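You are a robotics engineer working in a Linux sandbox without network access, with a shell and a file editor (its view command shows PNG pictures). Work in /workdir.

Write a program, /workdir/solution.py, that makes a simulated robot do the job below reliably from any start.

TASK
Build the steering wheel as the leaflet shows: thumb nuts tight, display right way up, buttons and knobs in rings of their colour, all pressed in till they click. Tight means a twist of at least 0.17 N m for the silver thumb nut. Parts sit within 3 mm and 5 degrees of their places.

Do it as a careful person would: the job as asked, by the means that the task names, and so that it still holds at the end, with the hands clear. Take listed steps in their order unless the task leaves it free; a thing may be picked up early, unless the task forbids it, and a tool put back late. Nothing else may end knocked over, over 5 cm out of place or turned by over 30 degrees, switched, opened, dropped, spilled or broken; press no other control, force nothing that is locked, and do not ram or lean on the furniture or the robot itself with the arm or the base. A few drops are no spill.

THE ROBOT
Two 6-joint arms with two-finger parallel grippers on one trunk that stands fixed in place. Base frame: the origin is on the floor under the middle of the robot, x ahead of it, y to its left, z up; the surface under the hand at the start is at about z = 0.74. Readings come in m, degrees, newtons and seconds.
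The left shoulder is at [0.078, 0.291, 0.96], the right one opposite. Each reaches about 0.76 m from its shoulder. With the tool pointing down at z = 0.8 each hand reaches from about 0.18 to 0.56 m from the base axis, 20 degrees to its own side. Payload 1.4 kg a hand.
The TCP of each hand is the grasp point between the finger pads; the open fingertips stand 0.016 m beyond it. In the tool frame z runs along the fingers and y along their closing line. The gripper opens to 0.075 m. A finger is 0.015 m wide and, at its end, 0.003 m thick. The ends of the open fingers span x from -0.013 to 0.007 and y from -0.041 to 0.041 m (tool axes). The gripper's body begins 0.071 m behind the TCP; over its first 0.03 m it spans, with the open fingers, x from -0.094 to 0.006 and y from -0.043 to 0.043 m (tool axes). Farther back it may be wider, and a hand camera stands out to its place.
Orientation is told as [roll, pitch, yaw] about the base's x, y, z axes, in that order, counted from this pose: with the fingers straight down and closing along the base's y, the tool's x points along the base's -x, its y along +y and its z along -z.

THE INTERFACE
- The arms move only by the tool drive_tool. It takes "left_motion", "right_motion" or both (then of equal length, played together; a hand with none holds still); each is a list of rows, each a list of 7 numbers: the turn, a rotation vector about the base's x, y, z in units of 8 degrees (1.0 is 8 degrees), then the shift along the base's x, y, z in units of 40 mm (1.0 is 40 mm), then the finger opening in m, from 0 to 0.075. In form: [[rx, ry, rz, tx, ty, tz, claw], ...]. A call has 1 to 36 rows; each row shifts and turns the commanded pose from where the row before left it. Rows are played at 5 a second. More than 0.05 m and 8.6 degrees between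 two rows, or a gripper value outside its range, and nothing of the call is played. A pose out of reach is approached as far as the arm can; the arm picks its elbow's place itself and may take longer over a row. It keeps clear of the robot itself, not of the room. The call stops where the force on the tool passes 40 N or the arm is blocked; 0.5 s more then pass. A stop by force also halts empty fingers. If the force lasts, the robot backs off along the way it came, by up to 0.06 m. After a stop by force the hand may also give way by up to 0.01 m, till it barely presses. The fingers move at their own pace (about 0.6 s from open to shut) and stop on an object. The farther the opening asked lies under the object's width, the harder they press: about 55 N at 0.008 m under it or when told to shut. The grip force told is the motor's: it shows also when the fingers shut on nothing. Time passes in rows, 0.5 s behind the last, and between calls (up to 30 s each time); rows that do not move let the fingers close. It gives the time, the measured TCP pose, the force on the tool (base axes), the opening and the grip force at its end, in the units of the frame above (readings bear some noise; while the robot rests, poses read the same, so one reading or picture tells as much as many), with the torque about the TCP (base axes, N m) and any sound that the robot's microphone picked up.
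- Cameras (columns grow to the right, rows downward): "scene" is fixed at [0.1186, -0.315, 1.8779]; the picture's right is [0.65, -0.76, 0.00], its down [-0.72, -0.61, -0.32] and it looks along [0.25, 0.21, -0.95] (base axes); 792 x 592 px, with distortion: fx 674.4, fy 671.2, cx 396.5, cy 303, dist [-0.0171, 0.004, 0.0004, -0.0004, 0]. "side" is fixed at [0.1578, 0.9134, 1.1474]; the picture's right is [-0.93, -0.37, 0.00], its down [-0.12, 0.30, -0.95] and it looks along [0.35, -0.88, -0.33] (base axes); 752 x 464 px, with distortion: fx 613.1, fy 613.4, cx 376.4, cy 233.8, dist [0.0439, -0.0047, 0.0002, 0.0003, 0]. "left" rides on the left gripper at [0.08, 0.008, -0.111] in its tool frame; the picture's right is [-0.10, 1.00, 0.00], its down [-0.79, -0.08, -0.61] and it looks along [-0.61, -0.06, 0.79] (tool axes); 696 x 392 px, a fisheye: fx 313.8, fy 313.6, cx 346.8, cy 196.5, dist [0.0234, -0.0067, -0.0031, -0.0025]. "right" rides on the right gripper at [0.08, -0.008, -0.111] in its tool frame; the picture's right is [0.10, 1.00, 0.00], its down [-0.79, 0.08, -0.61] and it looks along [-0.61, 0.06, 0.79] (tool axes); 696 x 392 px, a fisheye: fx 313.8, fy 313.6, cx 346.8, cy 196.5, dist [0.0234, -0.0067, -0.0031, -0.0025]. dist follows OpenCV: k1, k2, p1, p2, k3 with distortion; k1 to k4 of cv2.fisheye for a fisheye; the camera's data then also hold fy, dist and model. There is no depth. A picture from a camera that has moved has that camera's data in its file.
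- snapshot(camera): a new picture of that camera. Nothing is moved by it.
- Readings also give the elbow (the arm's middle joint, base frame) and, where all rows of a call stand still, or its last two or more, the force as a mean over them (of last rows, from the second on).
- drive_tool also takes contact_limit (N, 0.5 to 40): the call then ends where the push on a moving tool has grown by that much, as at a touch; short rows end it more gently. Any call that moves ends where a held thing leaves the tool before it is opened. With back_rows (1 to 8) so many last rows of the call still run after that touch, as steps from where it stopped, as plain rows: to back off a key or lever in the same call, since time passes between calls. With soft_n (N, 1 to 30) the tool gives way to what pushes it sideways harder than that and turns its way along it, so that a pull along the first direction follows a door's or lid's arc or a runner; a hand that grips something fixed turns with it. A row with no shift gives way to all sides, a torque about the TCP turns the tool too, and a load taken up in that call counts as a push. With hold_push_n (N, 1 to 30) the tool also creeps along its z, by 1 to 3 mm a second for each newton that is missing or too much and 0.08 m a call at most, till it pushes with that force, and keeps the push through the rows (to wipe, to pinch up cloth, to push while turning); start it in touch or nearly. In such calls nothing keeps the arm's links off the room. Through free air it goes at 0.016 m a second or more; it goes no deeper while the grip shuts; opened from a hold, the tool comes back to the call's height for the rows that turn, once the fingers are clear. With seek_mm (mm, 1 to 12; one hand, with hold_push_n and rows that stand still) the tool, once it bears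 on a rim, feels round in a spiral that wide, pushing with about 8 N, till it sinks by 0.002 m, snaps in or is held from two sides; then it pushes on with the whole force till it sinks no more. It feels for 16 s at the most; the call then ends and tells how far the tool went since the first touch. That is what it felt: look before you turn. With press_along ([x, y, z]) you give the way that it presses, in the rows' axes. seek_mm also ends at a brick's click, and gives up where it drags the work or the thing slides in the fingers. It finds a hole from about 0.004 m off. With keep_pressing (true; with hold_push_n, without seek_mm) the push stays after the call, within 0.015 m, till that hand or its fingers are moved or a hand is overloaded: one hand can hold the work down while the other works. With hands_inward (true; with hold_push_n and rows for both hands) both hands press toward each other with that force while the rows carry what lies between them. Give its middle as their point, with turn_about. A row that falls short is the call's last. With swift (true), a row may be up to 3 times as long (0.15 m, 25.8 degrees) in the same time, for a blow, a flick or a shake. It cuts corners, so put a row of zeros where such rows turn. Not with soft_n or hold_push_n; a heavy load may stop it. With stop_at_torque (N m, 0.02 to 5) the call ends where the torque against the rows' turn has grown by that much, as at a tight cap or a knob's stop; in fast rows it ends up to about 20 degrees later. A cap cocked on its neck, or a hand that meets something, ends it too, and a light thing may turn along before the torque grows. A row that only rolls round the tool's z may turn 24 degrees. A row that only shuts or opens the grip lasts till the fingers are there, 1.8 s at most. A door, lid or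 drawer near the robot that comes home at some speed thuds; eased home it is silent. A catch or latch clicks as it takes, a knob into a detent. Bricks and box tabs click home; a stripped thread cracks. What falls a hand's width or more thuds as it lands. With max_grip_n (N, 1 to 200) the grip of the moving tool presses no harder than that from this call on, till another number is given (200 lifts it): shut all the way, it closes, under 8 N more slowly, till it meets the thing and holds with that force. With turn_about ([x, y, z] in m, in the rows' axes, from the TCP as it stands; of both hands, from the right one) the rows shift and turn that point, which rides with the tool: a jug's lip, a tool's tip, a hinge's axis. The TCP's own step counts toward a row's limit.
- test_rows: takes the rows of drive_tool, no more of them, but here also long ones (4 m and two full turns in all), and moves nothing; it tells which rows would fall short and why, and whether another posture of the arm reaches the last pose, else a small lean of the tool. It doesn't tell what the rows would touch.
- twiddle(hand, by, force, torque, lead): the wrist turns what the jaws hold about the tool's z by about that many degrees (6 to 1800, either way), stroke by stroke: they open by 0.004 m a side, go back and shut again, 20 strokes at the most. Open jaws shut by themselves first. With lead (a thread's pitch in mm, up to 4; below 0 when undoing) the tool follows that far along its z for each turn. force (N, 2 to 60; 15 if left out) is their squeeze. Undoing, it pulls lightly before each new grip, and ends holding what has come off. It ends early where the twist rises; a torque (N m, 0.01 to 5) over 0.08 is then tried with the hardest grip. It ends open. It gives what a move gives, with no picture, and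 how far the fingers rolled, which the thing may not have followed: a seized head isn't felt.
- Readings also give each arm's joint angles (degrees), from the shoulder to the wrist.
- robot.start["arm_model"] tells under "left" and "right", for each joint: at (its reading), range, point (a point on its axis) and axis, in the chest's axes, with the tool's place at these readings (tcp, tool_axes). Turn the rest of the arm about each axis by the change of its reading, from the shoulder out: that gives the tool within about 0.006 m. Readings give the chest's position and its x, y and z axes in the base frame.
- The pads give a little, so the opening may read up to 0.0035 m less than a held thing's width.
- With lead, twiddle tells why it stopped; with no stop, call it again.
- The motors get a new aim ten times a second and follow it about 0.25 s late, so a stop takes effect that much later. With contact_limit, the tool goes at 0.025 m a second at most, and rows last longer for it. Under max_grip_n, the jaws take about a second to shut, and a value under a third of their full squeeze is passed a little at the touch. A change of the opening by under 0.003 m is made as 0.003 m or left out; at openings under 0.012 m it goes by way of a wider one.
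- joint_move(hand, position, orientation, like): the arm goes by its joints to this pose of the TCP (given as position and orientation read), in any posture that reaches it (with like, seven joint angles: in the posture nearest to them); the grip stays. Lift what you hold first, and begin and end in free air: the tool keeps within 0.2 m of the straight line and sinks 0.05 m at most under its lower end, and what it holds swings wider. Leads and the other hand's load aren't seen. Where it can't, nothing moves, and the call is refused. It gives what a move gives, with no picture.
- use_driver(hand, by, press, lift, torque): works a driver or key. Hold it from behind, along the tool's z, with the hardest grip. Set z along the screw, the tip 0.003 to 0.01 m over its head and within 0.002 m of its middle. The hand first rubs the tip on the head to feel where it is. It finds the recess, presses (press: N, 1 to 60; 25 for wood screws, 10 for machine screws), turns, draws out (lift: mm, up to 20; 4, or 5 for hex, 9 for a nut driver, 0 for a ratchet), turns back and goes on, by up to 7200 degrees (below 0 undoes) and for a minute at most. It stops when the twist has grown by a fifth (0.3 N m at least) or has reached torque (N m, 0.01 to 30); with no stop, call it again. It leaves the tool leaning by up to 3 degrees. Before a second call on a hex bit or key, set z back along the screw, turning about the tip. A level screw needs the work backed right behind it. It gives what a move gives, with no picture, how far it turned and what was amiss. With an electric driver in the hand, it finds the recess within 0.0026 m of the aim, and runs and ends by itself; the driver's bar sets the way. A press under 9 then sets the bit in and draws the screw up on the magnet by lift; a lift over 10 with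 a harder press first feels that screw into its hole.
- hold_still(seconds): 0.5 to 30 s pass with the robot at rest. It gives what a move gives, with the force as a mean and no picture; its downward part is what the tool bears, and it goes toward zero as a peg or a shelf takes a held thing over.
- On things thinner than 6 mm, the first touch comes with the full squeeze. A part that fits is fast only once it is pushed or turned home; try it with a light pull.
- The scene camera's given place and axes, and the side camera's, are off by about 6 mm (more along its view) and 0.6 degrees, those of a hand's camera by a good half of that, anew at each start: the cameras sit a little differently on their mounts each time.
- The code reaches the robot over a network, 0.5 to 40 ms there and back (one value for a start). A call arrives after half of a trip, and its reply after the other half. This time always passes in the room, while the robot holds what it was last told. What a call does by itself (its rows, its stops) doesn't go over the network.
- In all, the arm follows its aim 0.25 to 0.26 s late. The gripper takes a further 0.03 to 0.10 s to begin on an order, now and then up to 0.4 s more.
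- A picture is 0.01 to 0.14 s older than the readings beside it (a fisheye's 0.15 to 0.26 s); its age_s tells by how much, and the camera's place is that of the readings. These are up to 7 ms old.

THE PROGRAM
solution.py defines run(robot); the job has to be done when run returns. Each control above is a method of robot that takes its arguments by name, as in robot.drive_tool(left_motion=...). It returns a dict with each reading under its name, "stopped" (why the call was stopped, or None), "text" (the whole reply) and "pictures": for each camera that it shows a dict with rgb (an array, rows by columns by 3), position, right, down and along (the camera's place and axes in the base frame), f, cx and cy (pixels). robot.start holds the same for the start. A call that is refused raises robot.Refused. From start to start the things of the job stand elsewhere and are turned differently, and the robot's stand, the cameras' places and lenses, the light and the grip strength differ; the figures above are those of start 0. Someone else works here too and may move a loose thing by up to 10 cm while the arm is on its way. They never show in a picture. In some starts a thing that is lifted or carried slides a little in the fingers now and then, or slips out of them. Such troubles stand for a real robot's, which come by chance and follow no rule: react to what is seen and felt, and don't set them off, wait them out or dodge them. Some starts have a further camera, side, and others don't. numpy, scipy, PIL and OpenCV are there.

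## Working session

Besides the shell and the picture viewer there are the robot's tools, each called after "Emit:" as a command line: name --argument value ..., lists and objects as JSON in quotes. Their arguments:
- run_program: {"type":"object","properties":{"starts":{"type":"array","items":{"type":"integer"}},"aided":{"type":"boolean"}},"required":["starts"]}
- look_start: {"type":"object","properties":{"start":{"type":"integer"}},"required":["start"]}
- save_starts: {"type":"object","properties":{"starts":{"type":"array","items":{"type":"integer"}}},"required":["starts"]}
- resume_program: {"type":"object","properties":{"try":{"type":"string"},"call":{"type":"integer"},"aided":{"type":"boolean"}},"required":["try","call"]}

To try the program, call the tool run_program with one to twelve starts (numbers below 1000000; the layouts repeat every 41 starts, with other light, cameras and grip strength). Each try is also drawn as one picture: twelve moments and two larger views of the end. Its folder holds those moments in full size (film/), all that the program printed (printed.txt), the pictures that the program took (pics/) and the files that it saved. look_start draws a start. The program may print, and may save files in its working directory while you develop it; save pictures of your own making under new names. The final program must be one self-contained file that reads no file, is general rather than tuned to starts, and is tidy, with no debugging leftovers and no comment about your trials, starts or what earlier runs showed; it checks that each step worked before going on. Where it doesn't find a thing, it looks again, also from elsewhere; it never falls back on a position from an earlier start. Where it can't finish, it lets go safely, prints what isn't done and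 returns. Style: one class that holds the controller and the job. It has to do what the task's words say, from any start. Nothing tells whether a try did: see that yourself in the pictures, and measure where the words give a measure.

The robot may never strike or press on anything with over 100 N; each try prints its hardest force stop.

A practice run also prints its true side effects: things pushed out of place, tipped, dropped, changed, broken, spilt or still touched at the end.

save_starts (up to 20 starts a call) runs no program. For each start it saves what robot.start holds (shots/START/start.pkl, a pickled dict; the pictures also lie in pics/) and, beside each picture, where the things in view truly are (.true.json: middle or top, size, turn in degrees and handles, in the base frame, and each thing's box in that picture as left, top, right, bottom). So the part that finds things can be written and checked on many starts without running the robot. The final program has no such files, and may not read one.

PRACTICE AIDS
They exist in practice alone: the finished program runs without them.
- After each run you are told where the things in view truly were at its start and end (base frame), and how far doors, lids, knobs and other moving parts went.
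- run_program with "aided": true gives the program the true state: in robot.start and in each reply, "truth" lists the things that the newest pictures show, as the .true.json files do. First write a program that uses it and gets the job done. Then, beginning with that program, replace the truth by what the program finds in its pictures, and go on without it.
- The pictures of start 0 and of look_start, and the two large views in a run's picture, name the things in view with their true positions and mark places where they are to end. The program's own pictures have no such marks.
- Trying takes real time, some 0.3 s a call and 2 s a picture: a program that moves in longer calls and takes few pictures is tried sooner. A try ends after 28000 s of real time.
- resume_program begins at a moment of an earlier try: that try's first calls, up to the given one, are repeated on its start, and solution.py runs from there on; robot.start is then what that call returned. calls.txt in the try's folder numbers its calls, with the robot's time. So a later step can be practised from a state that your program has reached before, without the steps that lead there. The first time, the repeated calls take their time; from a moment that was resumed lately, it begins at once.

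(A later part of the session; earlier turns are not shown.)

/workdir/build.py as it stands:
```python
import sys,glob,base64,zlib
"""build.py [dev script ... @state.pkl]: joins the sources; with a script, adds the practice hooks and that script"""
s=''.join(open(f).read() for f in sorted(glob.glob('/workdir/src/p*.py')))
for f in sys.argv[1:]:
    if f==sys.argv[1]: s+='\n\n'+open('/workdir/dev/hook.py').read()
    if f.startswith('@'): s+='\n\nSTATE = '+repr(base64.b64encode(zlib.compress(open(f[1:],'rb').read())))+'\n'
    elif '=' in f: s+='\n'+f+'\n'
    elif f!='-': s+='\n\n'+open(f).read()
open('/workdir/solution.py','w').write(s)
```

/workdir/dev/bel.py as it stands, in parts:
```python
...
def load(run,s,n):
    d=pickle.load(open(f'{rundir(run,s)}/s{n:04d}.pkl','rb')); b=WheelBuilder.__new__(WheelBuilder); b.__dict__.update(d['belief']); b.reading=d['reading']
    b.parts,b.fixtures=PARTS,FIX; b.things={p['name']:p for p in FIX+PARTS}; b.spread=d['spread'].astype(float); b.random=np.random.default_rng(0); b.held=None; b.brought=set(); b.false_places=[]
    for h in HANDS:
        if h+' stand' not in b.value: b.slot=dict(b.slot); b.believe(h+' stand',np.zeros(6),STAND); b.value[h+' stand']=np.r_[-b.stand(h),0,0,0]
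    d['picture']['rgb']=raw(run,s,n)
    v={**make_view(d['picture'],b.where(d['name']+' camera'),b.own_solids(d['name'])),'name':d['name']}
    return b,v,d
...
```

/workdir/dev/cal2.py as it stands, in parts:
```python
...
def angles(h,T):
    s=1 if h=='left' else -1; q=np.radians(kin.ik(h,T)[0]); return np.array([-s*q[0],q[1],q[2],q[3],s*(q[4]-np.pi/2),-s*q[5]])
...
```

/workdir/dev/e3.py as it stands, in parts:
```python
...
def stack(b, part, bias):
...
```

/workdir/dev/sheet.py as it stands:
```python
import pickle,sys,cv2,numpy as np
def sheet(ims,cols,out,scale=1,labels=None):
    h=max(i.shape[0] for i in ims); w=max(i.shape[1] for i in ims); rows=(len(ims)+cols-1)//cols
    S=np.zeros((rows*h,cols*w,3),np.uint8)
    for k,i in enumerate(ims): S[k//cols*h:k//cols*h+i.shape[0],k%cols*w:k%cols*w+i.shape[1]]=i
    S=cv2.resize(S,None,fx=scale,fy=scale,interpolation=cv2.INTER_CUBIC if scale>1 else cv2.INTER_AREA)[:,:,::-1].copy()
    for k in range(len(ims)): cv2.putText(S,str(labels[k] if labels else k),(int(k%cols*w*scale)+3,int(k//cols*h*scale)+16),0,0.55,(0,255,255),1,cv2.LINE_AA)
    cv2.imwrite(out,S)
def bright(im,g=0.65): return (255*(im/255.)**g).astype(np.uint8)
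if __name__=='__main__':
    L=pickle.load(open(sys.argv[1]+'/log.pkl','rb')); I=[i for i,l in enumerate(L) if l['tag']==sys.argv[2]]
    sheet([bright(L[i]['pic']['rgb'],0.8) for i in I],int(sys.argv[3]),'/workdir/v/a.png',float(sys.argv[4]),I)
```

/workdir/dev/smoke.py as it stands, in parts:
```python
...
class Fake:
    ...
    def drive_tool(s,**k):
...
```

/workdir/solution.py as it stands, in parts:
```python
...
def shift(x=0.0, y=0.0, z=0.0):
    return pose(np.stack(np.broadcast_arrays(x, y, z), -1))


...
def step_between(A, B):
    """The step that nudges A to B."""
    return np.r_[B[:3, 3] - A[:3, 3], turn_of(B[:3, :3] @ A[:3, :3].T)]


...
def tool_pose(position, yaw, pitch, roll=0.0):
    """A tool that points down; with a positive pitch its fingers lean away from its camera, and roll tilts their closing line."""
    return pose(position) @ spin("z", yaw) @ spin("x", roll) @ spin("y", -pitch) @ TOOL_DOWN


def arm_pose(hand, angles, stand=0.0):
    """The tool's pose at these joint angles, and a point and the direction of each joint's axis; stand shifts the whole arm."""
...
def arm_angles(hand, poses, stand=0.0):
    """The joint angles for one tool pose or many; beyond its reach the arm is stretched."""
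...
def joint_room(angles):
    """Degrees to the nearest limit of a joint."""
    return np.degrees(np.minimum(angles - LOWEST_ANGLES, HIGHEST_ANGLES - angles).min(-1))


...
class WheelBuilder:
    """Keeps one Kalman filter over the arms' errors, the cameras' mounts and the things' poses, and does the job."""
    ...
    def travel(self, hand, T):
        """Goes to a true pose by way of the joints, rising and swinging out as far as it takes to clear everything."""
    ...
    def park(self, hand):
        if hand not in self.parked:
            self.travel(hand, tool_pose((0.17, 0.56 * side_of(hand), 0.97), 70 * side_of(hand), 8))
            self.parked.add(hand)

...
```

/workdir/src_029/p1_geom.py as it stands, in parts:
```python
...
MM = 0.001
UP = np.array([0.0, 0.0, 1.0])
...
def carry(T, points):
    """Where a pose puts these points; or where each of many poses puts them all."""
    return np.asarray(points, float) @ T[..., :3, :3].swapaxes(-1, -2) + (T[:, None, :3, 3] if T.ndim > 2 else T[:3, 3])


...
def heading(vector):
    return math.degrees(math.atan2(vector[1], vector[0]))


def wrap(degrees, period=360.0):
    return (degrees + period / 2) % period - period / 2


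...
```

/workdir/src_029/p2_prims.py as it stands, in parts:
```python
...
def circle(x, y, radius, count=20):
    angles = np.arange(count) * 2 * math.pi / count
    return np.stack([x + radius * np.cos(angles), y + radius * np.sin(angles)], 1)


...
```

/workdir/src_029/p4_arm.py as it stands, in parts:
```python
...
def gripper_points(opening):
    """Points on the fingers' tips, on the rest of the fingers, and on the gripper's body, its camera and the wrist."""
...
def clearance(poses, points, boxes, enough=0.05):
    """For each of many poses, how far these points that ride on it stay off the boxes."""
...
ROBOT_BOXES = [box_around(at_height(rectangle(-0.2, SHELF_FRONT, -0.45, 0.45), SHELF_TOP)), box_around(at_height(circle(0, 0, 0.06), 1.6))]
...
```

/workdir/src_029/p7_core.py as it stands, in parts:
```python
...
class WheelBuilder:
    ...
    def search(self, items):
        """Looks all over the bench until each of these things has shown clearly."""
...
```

```bash
cd /workdir && cat src/p4_arm.py | sed -n 60,175p
```

```text
def joint_effects(axes, point):
    """How each joint moves and turns a point that rides on the tool."""
    return np.array([np.r_[np.cross(axis, point - origin), axis] for origin, axis in axes]).T


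def joint_room(angles):
    """Degrees to the nearest limit of a joint."""
    return np.degrees(np.minimum(angles - LOWEST_ANGLES, HIGHEST_ANGLES - angles).min(-1))


def told_tool(reply, hand):
    matrix = Rotation.from_euler("xyz", reply[hand + "_orientation"], degrees=True).as_matrix()
    return pose(reply[hand + "_position"], matrix) @ TOOL_DOWN


def finger_edges(opening):
    """The outlines of the fingers as their own camera sees them."""
    outline = np.array([(7, 22.1, -48), (7, 18, -38), (7, 11.2, -22), (7, 6.7, -10), (7, 4.65, 3), (7, 2.8, 13), (7, 1.2, 14.7),
                        (4.5, 0, 15.5), (-5.8, 0, 13), (-17.4, 0.1, 0), (-36.1, 1.4, -20)]) * MM + (0, opening / 2, 0)
    return [{"kind": "mark", "points": points, "contrast": (-0.7, -0.7, 0), "spacing": 0.008}
            for points in (outline, outline[::-1] * (1, -1, 1))]


def gripper_solids(opening):
    finger = np.array([(7, 0, 16), (-4, 0, 16), (7, 2.5, 16), (-4, 2.5, 16), (7, 0, -62), (7, 28, -62), (-75, 0, -62), (-75, 26, -62)])
    finger = finger + (0, opening / 2 / MM, 0)
    return [solid(finger), solid(finger * (1, -1, 1)), prism(rectangle(-94, 12, -70, 70), -90, -56)]


def link_solids(axes):
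    """The upper arm, the forearm and the wrist, from the joints' axes."""
    joints = [axes[index][0] / MM for index in (1, 2, 3, 4)]
    return [solid(np.concatenate([ball(50, 0)[::3] / MM + end for end in ends])) for ends in zip(joints, joints[1:])]


def gripper_points(opening):
    """Points on the fingers' tips, on the rest of the fingers, and on the gripper's body, its camera and the wrist."""
    half = opening / 2 / MM
    sections = ((15, 2, 3), (13, -6, 3), (7, -11, 4), (0, -17, 5), (-5, -22, 6), (-10, -26, 7), (-16, -32, 9), (-22, -38, 11),
                (-30, -48, 14), (-38, -58, 18), (-46, -73, 23), (-55, -90, 28))
    fingers = np.array([(x, side * (half + y), z) for z, back, thick in sections for side in (1, -1)
                        for x, y in ((7, 0), (7, thick), ((7 + back) / 2, thick), (back, 0), (back, thick / 2))]) * MM
    body = [(x, y, z) for x in (-94, -40, 12) for y in (-45, -15, 15, 45) for z in (-62, -88)] + [(-94, 0, -105)]
    body += [(x, y, z) for radius, z in ((32, -105), (78, -128), (78, -200)) for x, y in circle(-44, 0, radius, 8)]
    body += [(x, y, z) for x in (70, 103) for y in (-22, 0, 22) for z in (-104, -137)] + [(15, 0, -120), (45, 0, -120)]
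    return fingers[fingers[:, 2] > 0], fingers[fingers[:, 2] <= 0], np.array(body) * MM


def opening_for(poses, widths, spare=SPARE):
    """How far to open for these holds; less at a slant, where the lower finger needs the room."""
    return np.minimum(widths + spare * (1 - 0.8 * abs(poses[..., 2, 1])), WIDE_OPEN)


def way_out(T):
    """The steepest way up from a tool pose that does not bring a finger nearer to what is between them."""
    return unit(UP - T[2, 1] * T[:3, 1])


def touching(leans):
    """These leans of the tool, shifted so that its shut fingers touch the origin from above."""
    tips = carry(leans, FINGER_TIPS)
    weights = np.exp(-tips[..., 2:] / MM)
    return pose(-(tips * weights).sum(1) / weights.sum(1)) @ leans


def box_around(points, yaw=0.0, faces=()):
    """The planes of an eight-sided column up to the top of these points, cut by further faces."""
    angles = np.radians(yaw + 45 * np.arange(8))
    normals = np.array([*np.stack([np.cos(angles), np.sin(angles), np.zeros(8)], 1), UP, *faces])
    return {"planes": np.column_stack([normals, -(points @ normals.T).max(0)]), "middle": points.mean(0),
            "size": np.linalg.norm(points - points.mean(0), axis=1).max()}


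def clearance(poses, points, boxes, enough=0.05):
    """For each of many poses, how far these points that ride on it stay off the boxes."""
    gaps = np.full(len(poses), enough)
    extent = np.linalg.norm(points, axis=1).max()
    for box in boxes:
        near = np.linalg.norm(poses[:, :3, 3] - box["middle"], axis=1) < box["size"] + extent + enough
        planes = (box["planes"] @ poses[near]).astype(np.float32)
        heights = planes[..., :3] @ points.T.astype(np.float32) + planes[..., 3:]
        gaps[near] = np.minimum(gaps[near], heights.max(1).min(1))
    return gaps


def gap_to_spikes(poses, opening, spikes):
    """For each of many tool poses, how far the fingers' roots, the gripper's body and its camera stay off these points."""
    points, roots = carry(inverse(poses), spikes)[:, :, None] / MM, opening / 2 / MM + 18
    low, high = np.array([[(-60, -roots, -62), (5, roots, -42)], [(-94, -45, -88), (12, 45, -62)], [(-74, -30, -200), (-14, 30, -88)],
                          [(-14, -10, -128), (70, 10, -112)], [(70, -22, -137), (103, 22, -104)]]).swapaxes(0, 1)
    return np.maximum(low - points, points - high).max(3).min((1, 2)) * MM


def lowest(poses, points):
    return (poses[:, 2, :3] @ points.T).min(1) + poses[:, 2, 3]


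MIDDLE_ANGLES = arm_angles("left", tool_pose(shoulder_of("left") + (0.33, 0, -0.13), 0, 0))
SHELF_FRONT, SHELF_TOP = 0.16, 0.862
SHELF = [prism(rectangle(-60, SHELF_FRONT / MM, y, y + 100), 820, SHELF_TOP / MM) for y in range(-450, 450, 100)]
ROBOT_BOXES = [box_around(at_height(rectangle(-0.2, SHELF_FRONT, -0.45, 0.45), SHELF_TOP)), box_around(at_height(circle(0, 0, 0.06), 1.6))]
ROBOT_BOXES += [box_around(at_height(circle(*shoulder_of(hand)[:2], 0.075), 1.03)) for hand in HANDS]


def is_behind_shelf(eyes, points):
    """Whether the shelf that the arms stand on may hide each point from its eye."""
    rays = eyes - points
    crossing = points + rays * np.clip((SHELF_TOP - points[..., 2:]) / np.maximum(rays[..., 2:], 1 * MM), 0, 1)
    return (crossing[..., 0] < SHELF_FRONT + 0.012) & (abs(crossing[..., 1]) < 0.46)
```

```bash
cd /workdir && grep -l "test_rows" dev/*.py dev/probe/*.py; grep -h "out of reach" runs/029_start49/log.txt | sed 's/.*{.\(left\|right\) hand out/\1/' | cut -c1-260 | head -5; grep -c "robot's body" runs/029_start*/log.txt | tr '\n' ' '; cat dev/probe/survey.py; grep -h "test_rows" -A6 dev/e*.py | head -40
```

```text
dev/e8.py
left of reach, ': "row 19 (row 19: the arm would meet the robot's body; short by 0.015 m and 1.0 degrees)"}
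left of reach, ': "row 2 (row 2: the arm would meet the robot's body; short by 0.006 m and 0.0 degrees)"}
left of reach, ': "row 1 (row 1: the arm would meet the robot's body; short by 0.003 m and 0.0 degrees)"}
left of reach, ': "row 1 (row 1: the arm would meet the robot's body; short by 0.003 m and 0.0 degrees)"}
left of reach, ': "row 2 (row 2: the arm would meet the robot's body; short by 0.005 m and 1.0 degrees)"}
runs/029_start10/log.txt:0 runs/029_start14/log.txt:0 runs/029_start2/log.txt:0 runs/029_start21/log.txt:4 runs/029_start29/log.txt:0 runs/029_start3/log.txt:1 runs/029_start33/log.txt:0 runs/029_start35/log.txt:0 runs/029_start42/log.txt:1 runs/029_start49/log.txt:14 runs/029_start5/log.txt:0 runs/029_start80/log.txt:0 def _build(self):
    self.survey()
    for n in self.things:
        if n in self.known: say('BELIEF', n, show(self.where(n)).round().astype(int), true_of(self, n))
        else: say('MISSING', n)
    self.done = [p['name'] for p in self.parts]
_W.build = _build
        try: r = robot.test_rows(left_motion=rows.tolist())
        except robot.Refused as e: r = {'text': 'REFUSED ' + str(e)}
        res.append((np.array(way[1:]), r['text'], {k: v for k, v in r.items() if k not in ('pictures', 'truth', 'text')}))
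        if len(res) < 3: print(r['text'][:600])
        if _time.time() - t0 > 900: break
    pickle.dump(res, open('self.pkl', 'wb')); print(len(res), _time.time() - t0)
```

```bash
cd /workdir && cat dev/e8.py | head -30; ls runs | tr '\n' ' ' | cut -c1-900; echo; f=$(ls runs/*/self.pkl | head -1); echo $f; python - <<E
import pickle
r=pickle.load(open('$f','rb')); print(len(r)); print(r[0][1][:900]); print(r[0][2]); print(r[5][2])
E
grep -h -B0 "robot's body" runs/029_start{21,3,42}/log.txt runs/027_start*/log.txt | sed 's/  */ /g' | sed "s/F \[.*\] tz [-0-9.]*//; s/{'contact_limit': 15}//" | cut -c1-170 | head -24
```

```text
def run(robot):
    b = WheelBuilder(robot); b.survey(); hand = 'right'; b.take_turn(hand)
    b.observe(b.look_at(hand, b.centre(b.things['tray']), 0, 10, .25), 'tray')
    def low(w):
        T = inverse(b.where('tray')) @ b.tool(hand)
        P = np.concatenate([FINGER_TIPS + (0, s * w / 2, 0) for s in (1, -1)])
        return 'tcp %.2f low %.2f pitch %.1f roll %.1f' % (T[2, 3] * 1e3 - 12, carry(T, P)[:, 2].min() * 1e3 - 12, *showtool(T)[4:])
    for w, pitches in ((.031, (-35, -25, -15, -5, 5, 15, 30, 45)), (0., (-20, 0, 30))):
        for pitch in pitches:
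            best = None
            for yaw in range(-180, 180, 10):
                T = tool_pose((0, 0, 0), yaw, pitch); tips = carry(T, FINGER_TIPS); T[:3, 3] = carry(b.where('tray'), (-.066, 0, .012)) - tips[tips[:, 2].argmin()]
                e = b.ease(hand, (shift(z=.004) @ T)[None], w, b.obstacles())[0]
                if best is None or e > best[0]: best = e, T
            e, T = best
            if e < .1: print('skip', pitch); continue
            on = inverse(b.where('tray')) @ T; at = lambda h: shift(z=h) @ b.where('tray') @ on
            b.opening[hand] = w; b.travel(hand, at(.04)); b.observe(b.snap(hand), 'tray'); b.glide(hand, at(.012)); b.observe(b.snap(hand), 'tray'); out = [low(w)]
            b.glide(hand, at(-.006), .03, contact_limit=4); out.append('read ' + low(w)[:20]); b.loosen(hand + ' play', np.eye(6) * PLAY ** 2 / 4); b.observe(b.snap(hand), 'tray'); out.append('F%.0f ' % b.reading[hand + '_contact_force'][2] + low(w))
            b.push(hand, 6); b.loosen(hand + ' play', np.eye(6) * PLAY ** 2 / 4); b.observe(b.snap(hand), 'tray'); out.append('F%.0f ' % b.reading[hand + '_contact_force'][2] + low(w))
            print(w, pitch, ' | '.join(out)); b.rise(hand, .04)
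    b.park('right'); hand = 'left'; b.opening[hand] = .04
    b.travel(hand, tool_pose((.38, .15, .88), 0, 0)); rng = np.random.default_rng(0); res = []; t0 = _time.time()
    while len(res) < 420:
        yaw, pitch = rng.uniform(-200, 100), rng.uniform(-35, 50); y = rng.uniform(-.15, .5); z = rng.choice([.757, .78, .82, .87, .92])
        path = [tool_pose((x, y, z), yaw, pitch) for x in np.r_[.34, np.arange(.33, .12, -.007)]]
        A = arm_angles(hand, np.array(path)); room = joint_room(A)
        if room[0] < 3 or room[8] < 1: continue
        path = path[:np.r_[np.flatnonzero(room < 0), len(path)][0]]
        a0 = b.angles[hand]; lead = [arm_pose(hand, a)[0] for a in np.linspace(a0, A[0], 6)[1:-1]]
002_start1 005_start0 006_start0 007_start0 008_start0 008_start17 009_start0 010_start0 011_start0 012_start0 013_start0 014_start0 015_start0 016_start0 017_start1 017_start13 017_start26 017_start38 018_start0 018_start12 018_start20 018_start27 019_start0 020_start11 020_start13 020_start16 020_start2 020_start24 020_start26 020_start27 020_start35 020_start4 020_start40 020_start8 020_start9 021_start41 021_start42 021_start43 021_start44 021_start49 021_start50 021_start54 021_start65 021_start67 021_start68 021_start80 021_start81 022_start0 023_start41 023_start42 023_start43 023_start44 023_start49 023_start50 023_start54 023_start65 023_start67 023_start68 023_start80 023_start81 024_start67 025_start54 026_start45 026_start50 026_start52 026_start54 026_start57 026_start71 026_start73 026_start79 026_start80 026_start95 027_start10 027_start14 027_start3 027_start41 027_start4

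runs/019_start0/self.pkl
420
every row is in reach
{'stopped': None, 'every row is in reach': ''}
{'stopped': None, 'left hand would fall short': "row 28, 29, 30, 31, 32, 33, 34, 35, 36 (row 28: the arm would meet the robot's body; short by 0.008 m and 0.0 degrees; no clear posture reaches the last pose from here)"}
[643] d l n5 t1331 [ 196 -135 780 -146 44 0] e85   w31.5 g0 {'left hand out of reach, ': "row 2 (row 2: the arm would meet the robot's body; short by 0.004 m and 0.0 degr
[644] d l n8 t1332 [ 196 -134 780 -146 44 0] e85   w31.5 g0 {'left hand out of reach, ': "row 2 (row 2: the arm would meet the robot's body; short by 0.005 m and 0.0 degr
--
[714] d l n6 t1478 [ 195 -136 784 -146 43 0] e85   w31.5 g0 {'left hand out of reach, ': "row 2 (row 2: the arm would meet the robot's body; short by 0.004 m and 0.0 degr
[715] d l n9 t1479 [ 195 -136 784 -146 43 0] e85   w31.5 g0 {'left hand out of reach, ': "row 2 (row 2: the arm would meet the robot's body; short by 0.005 m and 0.0 degr
--
[536] d l n7 t1079 [ 253 -142 775 -155 29 10] e86   w38.0 g0 {'left hand out of reach, ': "row 2 (row 2: the arm would meet the robot's body; short by 0.004 m and 0.0 deg
--
[567] d r n23 t1098 [ 186 -355 864 48 -35 -6] e139  w38.1 g0 row 21: the force on the tool passed its limit at 45 N (the readings are from after the stop) (hand on the ro
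--
[554] d r n29 t1133 [ 221 -141 858 106 9 0] e136  w74.9 g0 row 28: the arm was blocked (arm near the robot's body) 
--
[684] d r n30 t1416 [ 218 -141 870 106 10 0] e135  w74.9 g0 row 29: the arm was blocked (arm near the robot's body) 
--
[804] d l n8 t1673 [252 146 777 27 9 -17] e157 {'hold_push_n': 3}  w16.3 g58 {'left hand out of reach, ': "row 1 (row 1: the arm would meet the robot's body; short by 0.0
--
[811] d l n19 t1694 [ 228 -119 842 -114 9 0] e70  w74.9 g0 {'left hand out of reach, ': "row 17 (row 17: the arm would meet the robot's body; short by 0.007 m and 0.0 deg
--
[814] d r n27 t1713 [ 223 -139 830 88 -1 0] e132  w74.9 g0 {'right hand out of reach,': "row 26 (row 26: the arm would meet the robot's body; short by 0.003 m and 0.0 deg
--
[110] d r n18 t200 [ 191 -433 878 -91 0 0] e135  w75.0 g0 {'right hand out of reach,': "row 16 (row 16: the arm would meet the robot's body; short by 0.015 m and 0.0 degr
--
[533] d r n21 t1075 [ 192 -371 879 -71 -10 -1] e136  w74.5 g0 {'right hand out of reach,': "row 19 (row 19: the arm would meet the robot's body; short by 0.006 m and 0.0 
--
```

```bash
cd /workdir && sed -n 30,36p dev/e8.py; cat > dev/self2.py <<'E'
from core import *
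import re
np.set_printoptions(precision=1,suppress=True,linewidth=200)
r=pickle.load(open('/workdir/runs/019_start0/self.pkl','rb'))
tips,shanks,body=gripper_points(.04); P=np.concatenate([tips[2::5],shanks[2::5],body])
out=[]
for way,text,d in r:
    m=re.search(r"row (\d+): the arm would meet the robot's body; short by ([0-9.]+) m",str(d))
    if not m: 
        g=clearance(way,P,ROBOT_BOXES,.1).min(); out.append((0,g*1e3,0,*way[-1][:3,3]*1e3,0,0,0)); continue
    k=int(m.group(1))-1; T=way[k]
    if k<6: continue
    gs=[clearance(way[k-1:k+1],Q,ROBOT_BOXES,.1)*1e3 for Q in (tips[2::5],shanks[2::5],body)]
    g=np.min(gs,0)
    out.append((1,g[1],float(m.group(2))*1e3,*T[:3,3]*1e3,wrap(heading(T[:3,1])-90),math.degrees(math.asin(np.clip(-(T[:3,2]@np.cross(T[:3,1],UP))*-1,-1,1))),np.argmin([x[1] for x in gs])))
o=np.array(out); b=o[o[:,0]==1]
print(len(b),'blocked; gap at block', np.percentile(b[:,1],[0,5,25,50,75,95,100]))
print('free min gap',np.percentile(o[o[:,0]==0][:,1],[0,5,25,50]))
print(b[np.argsort(-b[:,1])][:40])
E
cd dev && python self2.py; cd ..; dev/L 029 42 561 570 260 | grep " d \|plan\|TROU"
```

```text
        a0 = b.angles[hand]; lead = [arm_pose(hand, a)[0] for a in np.linspace(a0, A[0], 6)[1:-1]]
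        way = [b.aim[hand]] + lead + path
        steps = np.array([step_between(P, Q) for P, Q in zip(way, way[1:])])
        rows = np.column_stack([np.degrees(steps[:, 3:]) / 8, steps[:, :3] / .04, np.full(len(steps), .04)])
        try: r = robot.test_rows(left_motion=rows.tolist())
        except robot.Refused as e: r = {'text': 'REFUSED ' + str(e)}
        res.append((np.array(way[1:]), r['text'], {k: v for k, v in r.items() if k not in ('pictures', 'truth', 'text')}))
266 blocked; gap at block [-49.8 -26.6 -11.1  -5.1  -1.1   8.3  46.2]
free min gap [-35.3 -22.6   3.5  19. ]
[[   1.    46.2    7.   120.    92.6  920.  -154.8  -24.4    0. ]
 [   1.    43.7   10.   127.   -39.5  920.   -11.5   41.1    0. ]
 [   1.    15.3    6.   141.  -104.3  920.  -161.8  -28.7    2. ]
 [   1.    14.1    7.   197.    40.7  820.   -56.2   11.7    1. ]
 [   1.    14.     7.   190.    56.4  820.    28.3   16.6    2. ]
 [   1.    12.3    4.   183.  -140.9  820.     5.2   19.7    2. ]
 [   1.    11.4    4.   232.    39.1  820.  -147.9   -2.2    1. ]
 [   1.    11.2    6.   183.  -119.1  820.    -6.8   21.7    2. ]
 [   1.    11.1    9.   190.   133.3  820.    48.3    7.2    0. ]
 [   1.    10.9    3.   190.   105.   820.   -13.3   22.2    2. ]
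 [   1.    10.9    3.   218.   -64.7  820.  -146.8    5.8    1. ]
 [   1.    10.1   10.   190.   159.4  820.    52.4    6.4    0. ]
 [   1.     8.8    4.   232.    22.   780.  -130.6   20.3    2. ]
 [   1.     8.6    6.   176.   -28.3  820.   -12.2    7.2    0. ]
 [   1.     7.3    3.   183.  -118.8  820.    29.5   -2.     0. ]
 [   1.     6.3    4.   197.   101.1  820.   -73.3   -4.5    1. ]
 [   1.     6.3    7.   204.   -97.3  757.  -128.    47.8    2. ]
 [   1.     6.     3.   190.    85.8  820.    58.7  -15.6    0. ]
 [   1.     5.7    9.   190.   155.6  820.   -51.9    4.1    2. ]
 [   1.     5.4    5.   197.   -54.1  820.   -21.7   26.4    2. ]
 [   1.     4.3    5.   211.   -73.5  757.  -136.1   42.7    2. ]
 [   1.     3.     9.   183.   424.   820.   -44.9   -3.3    0. ]
 [   1.     2.7   10.   197.   -81.4  820.  -131.7   21.4    1. ]
 [   1.     2.4    3.   183.  -101.5  870.  -135.5   31.4    0. ]
 [   1.     2.3   10.   211.    77.6  757.  -129.1   39.     2. ]
 [   1.     2.3   10.   211.    59.6  757.  -122.2   39.     2. ]
 [   1.     2.3    8.   176.   178.9  870.  -142.5  -25.     0. ]
 [   1.     2.2    9.   309.    69.1  820.    10.4   37.9    2. ]
 [   1.     2.1    3.   169.   153.9  870.    13.6   11.1    0. ]
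 [   1.     1.8    4.   169.  -104.3  870.   -28.1   31.9    0. ]
 [   1.     1.4    7.   176.    -6.7  870.  -147.4    9.3    0. ]
 [   1.     1.4    6.   176.  -109.1  870.  -146.8   -2.     0. ]
 [   1.     1.3    4.   176.    -5.4  870.    36.8   12.3    0. ]
 [   1.     1.3    4.   176.   -65.1  870.    38.7   15.     0. ]
 [   1.     1.2    7.   190.  -112.1  820.  -116.6   40.     1. ]
 [   1.     1.1    4.   169.    11.7  820.    -4.3   -6.4    0. ]
 [   1.     1.     4.   183.   408.9  870.    45.3  -14.1    0. ]
 [   1.     0.9    4.   197.   177.3  820.   -92.9   13.3    1. ]
 [   1.     0.8    3.   183.   147.4  870.  -111.    -9.3    0. ]
 [   1.     0.7    4.   183.  -101.2  820.    44.7  -16.5    0. ]]
[561] plan -> right cost 3.02 tool [195 -360 757 48 -32 -8] rel pitch 84 w26.6 ROUGH 5 -70
[562] d r n20 t1086 [207 -364 824 19 -11 0] e140 F [-0.2 -0.1 0.3] tz 0.0 w75.0 g0 
[564] d r n18 t1091 [207 -388 820 -55 -20 0] e129 F [0.6 -0.1 0.7] tz 0.05 w75.0 g0 
[565] plan -> right cost 3.00 tool [194 -359 757 48 -32 -8] rel pitch 86 w26.5 ROUGH 6 -72
[566] d r n1 t1093 [207 -389 819 -55 -20 0] e129 F [-0.6 0.3 0.5] tz 0.0 w38.1 g0 
[567] d r n23 t1098 [186 -355 864 48 -35 -6] e139 F [-0.1 0.7 0.3] tz -0.01 w38.1 g0 row 21: the force on the tool passed its limit at 45 N (the readings are from after the stop) (hand on the robot's body) 
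[567] TROUBLE in travel the arm was stopped on its way
[568] d r n6 t1100 [181 -354 906 48 -35 -6] e135 F [-0.2 -0.2 -0.6] tz 0.01 w38.1 g0 
[568] plan -> right cost 0.25 tool [301 -325 774 -5 -16 0] rel pitch 16 w18.0 seat
[569] d r n10 t1103 [284 -334 840 38 9 1] e137 F [1.9 -0.1 0.2] tz -0.02 w75.0 g0 
```

```bash
cd /workdir && cat > dev/probe/self.py <<'E'
def run(robot):
    b = WheelBuilder(robot); hand = 'left'; b.park('right'); rng = np.random.default_rng(int(abs(robot.start['left_position'][0]) * 1e5)); res = []; t0 = _time.time()
    for w in (.03, .075):
        b.opening[hand] = w; b.travel(hand, tool_pose((.38, .15, .90), 0, 0)); n = len(res)
        robot.drive_tool(left_motion=[[0, 0, 0, 0, 0, 0, w]])
        while len(res) < n + (260 if w < .05 else 120) and _time.time() - t0 < 500:
            yaw, pitch, roll = rng.uniform(-200, 100), rng.uniform(-35, 50), rng.choice([0, rng.uniform(-25, 25)]); y = rng.uniform(-.15, .45); z = rng.choice([.757, .757, .77, .785, .803, .83, .86])
            path = [tool_pose((x, y, z), yaw, pitch, roll) for x in np.arange(.34, .12, -.004)]
            tips, shanks, body = gripper_points(w); g = clearance(np.array(path), np.concatenate([shanks[15:], body]), ROBOT_BOXES, .1)
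            k = max(np.r_[np.flatnonzero(g < .045), 30][0] - 1, 0); path = path[k:k + 30]
            A = arm_angles(hand, np.array(path)); room = joint_room(A)
            if room[0] < 3 or room[:10].min() < 1 or g[k] < .02: continue
            path = path[:np.r_[np.flatnonzero(room < 0), len(path)][0]]
            A0 = arm_angles(hand, shift(.05, 0, .03) @ path[0])
            if joint_room(A0) < 1: continue
            lead = [arm_pose(hand, a)[0] for a in np.linspace(b.angles[hand], A0, 6)[1:]]
            way = [b.aim[hand]] + lead + path
            steps = np.array([step_between(P, Q) for P, Q in zip(way, way[1:])])
            rows = np.column_stack([np.degrees(steps[:, 3:]) / 8, steps[:, :3] / .04, np.full(len(steps), w)])
            try: r = robot.test_rows(left_motion=rows.tolist())
            except robot.Refused as e: r = {'text': 'REFUSED ' + str(e)}
            res.append((np.array(way[1:]), w, {k: v for k, v in r.items() if k not in ('pictures', 'truth', 'text')}))
    pickle.dump(res, open('self.pkl', 'wb')); print(len(res), _time.time() - t0)
E
python build.py dev/probe/self.py && tail -3 solution.py | cut -c1-100
```

```text
            except robot.Refused as e: r = {'text': 'REFUSED ' + str(e)}
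            res.append((np.array(way[1:]), w, {k: v for k, v in r.items() if k not in ('pictures', '
    pickle.dump(res, open('self.pkl', 'wb')); print(len(res), _time.time() - t0)
```

Emit:
run_program --starts '[0,2,3]' --aided true

```text
start 0: the program ran to its end; ended at 13 s after 385 calls; force stops 0; side effects: none; picture: runs/030_start0/film.png
truly, at the start (base frame, m): shift paddle bar middle [0.327, 0.292, 0.764], turned -74.0 degrees; wheel spacer middle [0.337, -0.379, 0.747], turned -5.0 degrees; steering wheel plate middle [0.522, 0.268, 0.764], turned -104.0 degrees; clamp plate middle [0.229, -0.356, 0.744], turned -53.0 degrees; silver thumb nut middle [0.353, 0.045, 0.746], turned 146.0 degrees; silver thumb nut middle [0.361, -0.024, 0.746], turned -61.0 degrees; silver thumb nut middle [0.375, -0.159, 0.746], turned -78.0 degrees; red push button middle [0.213, -0.041, 0.749], turned 163.0 degrees; yellow push button middle [0.338, 0.093, 0.749], turned -95.0 degrees; white push button middle [0.343, -0.082, 0.749], turned -3.0 degrees; green push button middle [0.252, -0.003, 0.749], turned 5.0 degrees; orange push button middle [0.35, -0.272, 0.749], turned 16.0 degrees; blue push button middle [0.288, -0.021, 0.758], turned -90.0 degrees; purple rotary knob middle [0.46, -0.385, 0.755], turned -90.0 degrees; gold rotary knob middle [0.536, -0.503, 0.751], turned -2.0 degrees; dash display middle [0.527, -0.415, 0.756], turned -90.0 degrees
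truly, at the end (base frame, m): shift paddle bar middle [0.327, 0.292, 0.764], turned -74.0 degrees; wheel spacer middle [0.337, -0.379, 0.747], turned -5.0 degrees; steering wheel plate middle [0.522, 0.268, 0.764], turned -104.0 degrees; clamp plate middle [0.229, -0.356, 0.744], turned -53.0 degrees; silver thumb nut middle [0.353, 0.045, 0.746], turned 146.0 degrees; silver thumb nut middle [0.361, -0.024, 0.746], turned -61.0 degrees; silver thumb nut middle [0.375, -0.159, 0.746], turned -78.0 degrees; red push button middle [0.213, -0.041, 0.749], turned 163.0 degrees; yellow push button middle [0.338, 0.093, 0.749], turned -95.0 degrees; white push button middle [0.343, -0.082, 0.749], turned -3.0 degrees; green push button middle [0.252, -0.003, 0.749], turned 5.0 degrees; orange push button middle [0.35, -0.272, 0.749], turned 16.0 degrees; blue push button middle [0.288, -0.021, 0.758], turned -90.0 degrees; purple rotary knob middle [0.46, -0.385, 0.755], turned -90.0 degrees; gold rotary knob middle [0.536, -0.503, 0.751], turned -2.0 degrees; dash display middle [0.527, -0.415, 0.756], turned -90.0 degrees
380 61.934170722961426

start 2: the program ran to its end; ended at 17 s after 385 calls; force stops 0; side effects: none; picture: runs/030_start2/film.png
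truly, at the start (base frame, m): shift paddle bar middle [0.411, 0.355, 0.764], turned -103.0 degrees; wheel spacer middle [0.461, -0.336, 0.747], turned 77.0 degrees; steering wheel plate middle [0.583, 0.29, 0.764], turned -87.0 degrees; clamp plate middle [0.358, -0.271, 0.744], turned -119.0 degrees; silver thumb nut middle [0.489, 0.085, 0.746], turned -157.0 degrees; silver thumb nut middle [0.462, -0.108, 0.746], turned -86.0 degrees; silver thumb nut middle [0.486, 0.023, 0.746], turned 170.0 degrees; red push button middle [0.394, -0.05, 0.758], turned 137.0 degrees; yellow push button middle [0.356, 0.224, 0.749], turned 88.0 degrees; white push button middle [0.337, -0.102, 0.749], turned 132.0 degrees; green push button middle [0.317, 0.162, 0.749], turned -175.0 degrees; orange push button middle [0.388, -0.175, 0.749], turned 63.0 degrees; blue push button middle [0.392, 0.048, 0.758], turned -89.0 degrees; purple rotary knob middle [0.586, -0.336, 0.755], turned -108.0 degrees; gold rotary knob middle [0.432, -0.437, 0.751], turned 143.0 degrees; dash display middle [0.64, -0.386, 0.756], turned -108.0 degrees
truly, at the end (base frame, m): shift paddle bar middle [0.411, 0.355, 0.764], turned -103.0 degrees; wheel spacer middle [0.461, -0.336, 0.747], turned 77.0 degrees; steering wheel plate middle [0.583, 0.29, 0.764], turned -87.0 degrees; clamp plate middle [0.358, -0.271, 0.744], turned -119.0 degrees; silver thumb nut middle [0.489, 0.085, 0.746], turned -157.0 degrees; silver thumb nut middle [0.462, -0.108, 0.746], turned -86.0 degrees; silver thumb nut middle [0.486, 0.023, 0.746], turned 170.0 degrees; red push button middle [0.394, -0.05, 0.758], turned 137.0 degrees; yellow push button middle [0.356, 0.224, 0.749], turned 88.0 degrees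; white push button middle [0.337, -0.102, 0.749], turned 132.0 degrees; green push button middle [0.317, 0.162, 0.749], turned -175.0 degrees; orange push button middle [0.388, -0.175, 0.749], turned 63.0 degrees; blue push button middle [0.392, 0.048, 0.758], turned -89.0 degrees; purple rotary knob middle [0.586, -0.336, 0.755], turned -108.0 degrees; gold rotary knob middle [0.432, -0.437, 0.751], turned 143.0 degrees; dash display middle [0.64, -0.386, 0.756], turned -108.0 degrees
380 63.39882206916809

start 3: the program ran to its end; ended at 18 s after 385 calls; force stops 0; side effects: none; picture: runs/030_start3/film.png
truly, at the start (base frame, m): shift paddle bar middle [0.292, 0.155, 0.764], turned -99.0 degrees; wheel spacer middle [0.587, -0.221, 0.747], turned -112.0 degrees; steering wheel plate middle [0.523, 0.098, 0.764], turned -104.0 degrees; clamp plate middle [0.297, -0.367, 0.744], turned -179.0 degrees; silver thumb nut middle [0.376, -0.041, 0.746], turned -34.0 degrees; silver thumb nut middle [0.383, -0.125, 0.746], turned -38.0 degrees; silver thumb nut middle [0.379, -0.22, 0.746], turned 73.0 degrees; red push button middle [0.329, -0.213, 0.749], turned -47.0 degrees; yellow push button middle [0.381, 0.086, 0.749], turned -117.0 degrees; white push button middle [0.353, -0.267, 0.749], turned -71.0 degrees; green push button middle [0.213, -0.211, 0.749], turned 53.0 degrees; orange push button middle [0.245, -0.283, 0.749], turned 1.0 degrees; blue push button middle [0.252, -0.147, 0.749], turned -67.0 degrees; purple rotary knob middle [0.416, -0.458, 0.755], turned -86.0 degrees; gold rotary knob middle [0.439, -0.616, 0.751], turned 74.0 degrees; dash display middle [0.63, -0.486, 0.752], turned 104.0 degrees
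truly, at the end (base frame, m): shift paddle bar middle [0.292, 0.155, 0.764], turned -99.0 degrees; wheel spacer middle [0.587, -0.221, 0.747], turned -112.0 degrees; steering wheel plate middle [0.523, 0.098, 0.764], turned -104.0 degrees; clamp plate middle [0.297, -0.367, 0.744], turned -179.0 degrees; silver thumb nut middle [0.376, -0.041, 0.746], turned -34.0 degrees; silver thumb nut middle [0.383, -0.125, 0.746], turned -38.0 degrees; silver thumb nut middle [0.379, -0.22, 0.746], turned 73.0 degrees; red push button middle [0.329, -0.213, 0.749], turned -47.0 degrees; yellow push button middle [0.381, 0.086, 0.749], turned -117.0 degrees; white push button middle [0.353, -0.267, 0.749], turned -71.0 degrees; green push button middle [0.213, -0.211, 0.749], turned 53.0 degrees; orange push button middle [0.245, -0.283, 0.749], turned 1.0 degrees; blue push button middle [0.252, -0.147, 0.749], turned -67.0 degrees; purple rotary knob middle [0.416, -0.458, 0.755], turned -86.0 degrees; gold rotary knob middle [0.439, -0.616, 0.751], turned 74.0 degrees; dash display middle [0.63, -0.486, 0.752], turned 104.0 degrees
380 65.080326795578
```

```bash
cd /workdir && cat > dev/self3.py <<'E'
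from core import *
import re
np.set_printoptions(precision=1,suppress=True,linewidth=200)
R=[x for f in glob.glob('/workdir/runs/030_*/self.pkl') for x in pickle.load(open(f,'rb'))]
B=[];F=[]
for way,w,d in R:
    m=re.search(r"row (\d+): the arm would meet the robot's body; short by ([0-9.]+) m",str(d))
    if not m:
        if 'every row' in str(d): F.append((way[5:],w))
        continue
    k=int(m.group(1))-1
    if k<7: continue
    B.append((shift(x=float(m.group(2)))@way[k],w))
print(len(R),len(B),len(F))
def sd(P,f,b,t):
    q=np.stack([P[...,0]-f,np.maximum(P[...,2]-t,b-P[...,2])],-1); return np.linalg.norm(np.maximum(q,0),axis=-1)+np.minimum(q.max(-1),0)
def ang(T): return wrap(heading(T[:3,1])-90),math.degrees(math.atan2(T[2,0],-T[2,2])),math.degrees(math.asin(T[2,1]))
if __name__=='__main__':
    G={w:np.concatenate(gripper_points(w)) for w in (.03,.075)}
    W=[carry(T,G[w]) for T,w in B]
    from scipy.optimize import least_squares
    r=least_squares(lambda p:[sd(P,*p).min()*1e3 for P in W],[.16,.82,.862],loss='soft_l1',f_scale=2,x_scale=.01); print(r.x*1e3,np.percentile(r.fun,[0,5,25,50,75,95,100]))
    o=[]
    for (T,w),P in zip(B,W):
        s=sd(P,.16,.82,.862); i=s.argmin(); o.append((s[i]*1e3,w*1e3,*T[:3,3]*1e3,*ang(T),*G[w][i]*1e3,P[i,2]*1e3))
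    o=np.array(o); print(np.percentile(o[:,0],[0,5,25,50,75,95,100])); o=o[np.argsort(-o[:,0])]; print(o[:30]); print(o[-15:])
E
cd dev && python self3.py
```

```text
1140 859 281
[264.6 842.4 844.5] [-1.  -1.  -0.8 -0.3  0.7  2.7 10.3]
[-20.8 -12.6  -2.8   1.7   4.5  11.3  56.1]
[[  56.1   75.   224.   322.5  830.     1.2    0.3    0.     7.    51.5  -30.   860. ]
 [  50.6   30.   238.   400.6  860.    37.1  -23.7    0.     7.    33.   -38.   892. ]
 [  46.6   75.   221.   353.2  830.    -2.2   -3.    14.1   12.   -45.   -62.   878.5]
 [  42.8   30.   210.   238.1  830.    -0.5    0.5    0.     7.   -19.     7.   823.1]
 [  42.    75.   235.   310.1  830.    20.6   -1.6  -10.4    7.    65.5  -55.   872.1]
 [  39.6   30.   234.   277.9  830.    27.1    2.6  -18.3   12.    45.   -62.   875.2]
 [  39.2   75.   216.   316.5  803.    -0.2   -2.4    3.2  103.   -22.  -104.   901.2]
 [  32.1   30.   216.   389.6  860.    54.8  -15.9    0.     7.    24.   -16.   873.5]
 [  28.6   30.   203.   310.7  830.    17.3   10.8    0.     7.    18.    15.   816.6]
 [  24.7   75.   193.   292.   785.    -5.     7.     0.    12.   -45.   -62.   848. ]
 [  21.2   30.   194.   338.2  860.    13.4    9.6   -8.6    7.    18.    15.   843.8]
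 [  15.9   30.   177.   261.8  803.    -3.4   32.9    8.8    7.    20.     0.   809.8]
 [  15.7   75.   270.   221.5  770.  -121.5    9.4    0.   -94.   -45.   -88.   841.6]
 [  15.6   75.   173.   435.2  757.   -26.3   35.     0.     7.   -65.5  -55.   806.1]
 [  15.4   30.   168.   350.9  785.     9.3   34.     0.     7.    29.   -30.   813.8]
 [  15.3   75.   192.   191.4  785.    27.9   28.7   23.     7.    44.5  -10.   813.6]
 [  15.2   30.   183.   189.   803.    22.3   34.7    0.     7.    21.    -5.   811.1]
 [  15.2   75.   269.    21.8  803.  -113.2    6.6   11.6  -94.   -45.   -88.   868.9]
 [  15.2   75.   265.    70.7  785.  -112.5  -12.8   12.2  -90.   -51.5  -55.   846. ]
 [  15.1   75.   162.    23.9  770.     8.4   34.     0.     7.    60.5  -46.   812.1]
 [  15.    75.   279.   181.1  803.  -124.7    3.3   13.7  -94.   -45.   -88.   872.5]
 [  14.8   30.   298.    52.1  757.    38.1  -37.9    0.    70.    22.  -137.   822.1]
 [  14.4   30.   168.     9.5  785.     4.3   28.1    2.6    7.    29.   -30.   816. ]
 [  14.3   30.   170.   302.   785.    -5.4   28.2  -11.9    7.   -26.   -22.   812.6]
 [  14.2   30.   282.   173.5  757.    46.9  -45.3    0.    11.2   55.2 -128.   839. ]
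 [  14.2   30.   169.   147.7  785.     9.2   29.8    0.     7.    29.   -30.   814.5]
 [  14.1   75.   288.   260.5  770.    43.2  -44.9   13.    70.    22.  -137.   821.4]
 [  14.    75.   249.    18.2  785.  -112.     7.8  -11.7  -90.   -51.5  -55.   836.8]
 [  13.7   75.   265.   246.2  830.  -110.    21.    13.1  -94.   -45.   -88.   867. ]
 [  13.6   75.   175.   384.8  803.    -0.8   27.     0.     7.   -44.5  -10.   815.1]]
[[ -17.5   30.   282.  -109.4  770.  -141.9   11.4   23.8  -99.2  -55.2 -128.   844.5]
 [ -17.8   30.   279.   108.9  770.  -141.8   27.5    0.   -99.2  -55.2 -128.   837.8]
 [ -17.9   30.   271.   -45.   757.   -51.4  -20.    19.5  103.   -22.  -137.   837.9]
 [ -17.9   30.   149.   435.5  757.    68.8    8.7    0.   -40.    45.   -88.   837.9]
 [ -18.5   75.   140.   419.6  785.    50.3   22.5    0.     7.    37.5  -55.   838.5]
 [ -18.7   30.   239.   -34.2  757.   -63.   -20.7   10.1  103.   -22.  -137.   843.3]
 [ -18.7   30.   229.   -68.1  757.   -66.1  -42.8    0.    11.2  -55.2 -128.   843.3]
 [ -19.1   30.   279.   -61.8  757.  -154.4    4.8   24.4  -99.2  -55.2 -128.   842.9]
 [ -19.2   30.   178.   444.5  830.    94.7   26.4    0.   -90.    29.   -55.   839.2]
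 [ -19.3   75.   237.   185.4  757.  -103.1   32.9   -1.7  -44.   -78.  -128.   842.7]
 [ -19.7   30.   211.   202.4  757.   -93.5   33.4    0.   -44.   -78.  -128.   839.7]
 [ -20.2   30.   246.    35.4  757.  -116.9   32.2    0.   -44.   -78.  -128.   841.8]
 [ -20.2   75.   283.   114.9  757.  -153.4   17.2   10.6 -122.     0.  -128.   841.8]
 [ -20.8   30.   228.    50.5  757.  -104.    32.8    0.   -44.   -78.  -128.   840.8]
 [ -20.8   30.   208.   390.5  757.   -40.5  -28.7  -14.1   70.     0.  -137.   840.8]]
```

```bash
cd /workdir && cat > dev/self4.py <<'E'
from self3 import *
from scipy.optimize import least_squares
B=[(T,w) for T,w in B if not(T[1,3]>.2 and T[2,3]>.78 and abs(ang(T)[0])<60)]
def pts(w,p):
    t,s,b=gripper_points(w); f=np.concatenate([t,s])
    box=np.array([(x,y*p[5],z) for x in (p[3],p[4]) for y in np.linspace(-1,1,5) for z in np.linspace(p[6],p[7],4)])*MM
    cam=np.array([(x,y*p[9],z) for x in np.linspace(15,p[8],5) for y in (-1,0,1) for z in np.linspace(p[10],p[11],3)])*MM
    ring=np.array([(x,y,z) for z in np.linspace(-128,-200,5) for x,y in circle(p[12],0,p[13],12)])*MM
    return f,box,cam,ring
p0=np.array([160,805,862,-94,12,45,-62,-88,103,22,-104,-137,-44,50.])
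def res(p):
    G={w:np.concatenate(pts(w,p)) for w in (.03,.075)}
    return np.r_[[sd(carry(T,G[w]),*p[:3]*MM).min()*1e3 for T,w in B],(p-p0)*.05]
r=least_squares(res,p0,loss='soft_l1',f_scale=2,diff_step=None); print(r.x,np.percentile(r.fun[:len(B)],[0,5,25,50,75,95,99,100]))
p=r.x; o=[]
for T,w in B:
    g=[sd(carry(T,P),*p[:3]*MM) for P in pts(w,p)]; k=np.argmin([x.min() for x in g]); i=g[k].argmin(); o.append((g[k][i]*1e3,k,w*1e3,*T[:3,3]*1e3,*ang(T),*pts(w,p)[k][i]*1e3))
o=np.array(o)
for k in range(4): print(k,(o[:,1]==k).sum(),np.percentile(o[o[:,1]==k][:,0],[0,5,25,50,75,95,100]) if (o[:,1]==k).any() else '')
print(o[np.argsort(-o[:,0])][:14])
f=o[o[:,1]==0]
for z in np.unique(f[:,11]): print(z,(f[:,11]==z).sum(),np.percentile(f[f[:,11]==z][:,0],[0,50,100]))
E
cd dev && python self4.py
```

```text
1140 859 281
[ 162.5  792.9  863.7  -90.2  -22.5   40.9  -53.3  -92.9   98.1    9.  -114.4 -133.9  -42.8   33.2] [-35.   -5.2  -1.7  -0.    1.4   7.4  12.3  14.9]
0 478 [-15.5  -3.2  -1.3  -0.    1.1   6.8  14.9]
1 123 [-31.3  -4.7  -1.3   0.1   1.2   7.2  11.1]
2 162 [-35.   -7.9  -3.5  -0.2   2.9   9.1  10.8]
3 4 [-4.2 -3.9 -2.7 -1.1  1.   3.6  4.2]
[[  14.9    0.    75.   265.   246.2  830.  -110.    21.    13.1  -41.5  -65.5  -55. ]
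 [  14.2    0.    75.   269.    21.8  803.  -113.2    6.6   11.6  -90.   -51.5  -55. ]
 [  13.9    0.    75.   269.   231.4  757.  -117.5   11.3    2.5  -90.   -51.5  -55. ]
 [  13.3    0.    75.   270.   251.5  770.  -118.6   17.5    0.   -90.   -51.5  -55. ]
 [  13.     0.    75.   271.   -42.1  757.  -113.2  -28.    21.3  -90.   -51.5  -55. ]
 [  12.8    0.    75.   279.   181.1  803.  -124.7    3.3   13.7  -90.   -51.5  -55. ]
 [  12.7    0.    75.   265.    70.7  785.  -112.5  -12.8   12.2  -90.   -51.5  -55. ]
 [  12.5    0.    75.   270.   221.5  770.  -121.5    9.4    0.   -90.   -51.5  -55. ]
 [  12.2    0.    75.   258.    67.8  785.  -107.1   21.3    6.6  -41.5  -65.5  -55. ]
 [  11.9    0.    75.   273.   -29.8  757.  -126.1   10.5   -1.8  -90.   -51.5  -55. ]
 [  11.9    0.    75.   265.   -74.1  757.  -116.8   11.5    0.   -90.   -51.5  -55. ]
 [  11.6    0.    75.   249.    18.2  785.  -112.     7.8  -11.7  -90.   -51.5  -55. ]
 [  11.1    1.    75.   284.   108.2  803.  -131.7   24.1    0.   -90.2  -40.9  -92.9]
 [  10.9    0.    75.   256.    52.9  757.  -111.7   21.8    0.   -41.5  -65.5  -55. ]]
-55.0 198 [-15.5  -1.5  14.9]
-46.0 27 [-11.5   0.1   7.2]
-38.0 36 [-11.1   0.2   5.6]
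-30.0 37 [-2.7  0.2  5.2]
-22.0 18 [-12.7   0.3   3.8]
-16.0 11 [-0.4  1.5 10. ]
-10.0 14 [-2.  -0.   2.1]
-5.0 22 [-2.1 -0.3  2.5]
0.0 28 [-1.5  0.2  2.4]
7.0 11 [-1.1  1.4  2.9]
13.000000000000002 10 [-0.4  0.8  4.1]
15.0 66 [-3.   0.8  4.6]
```

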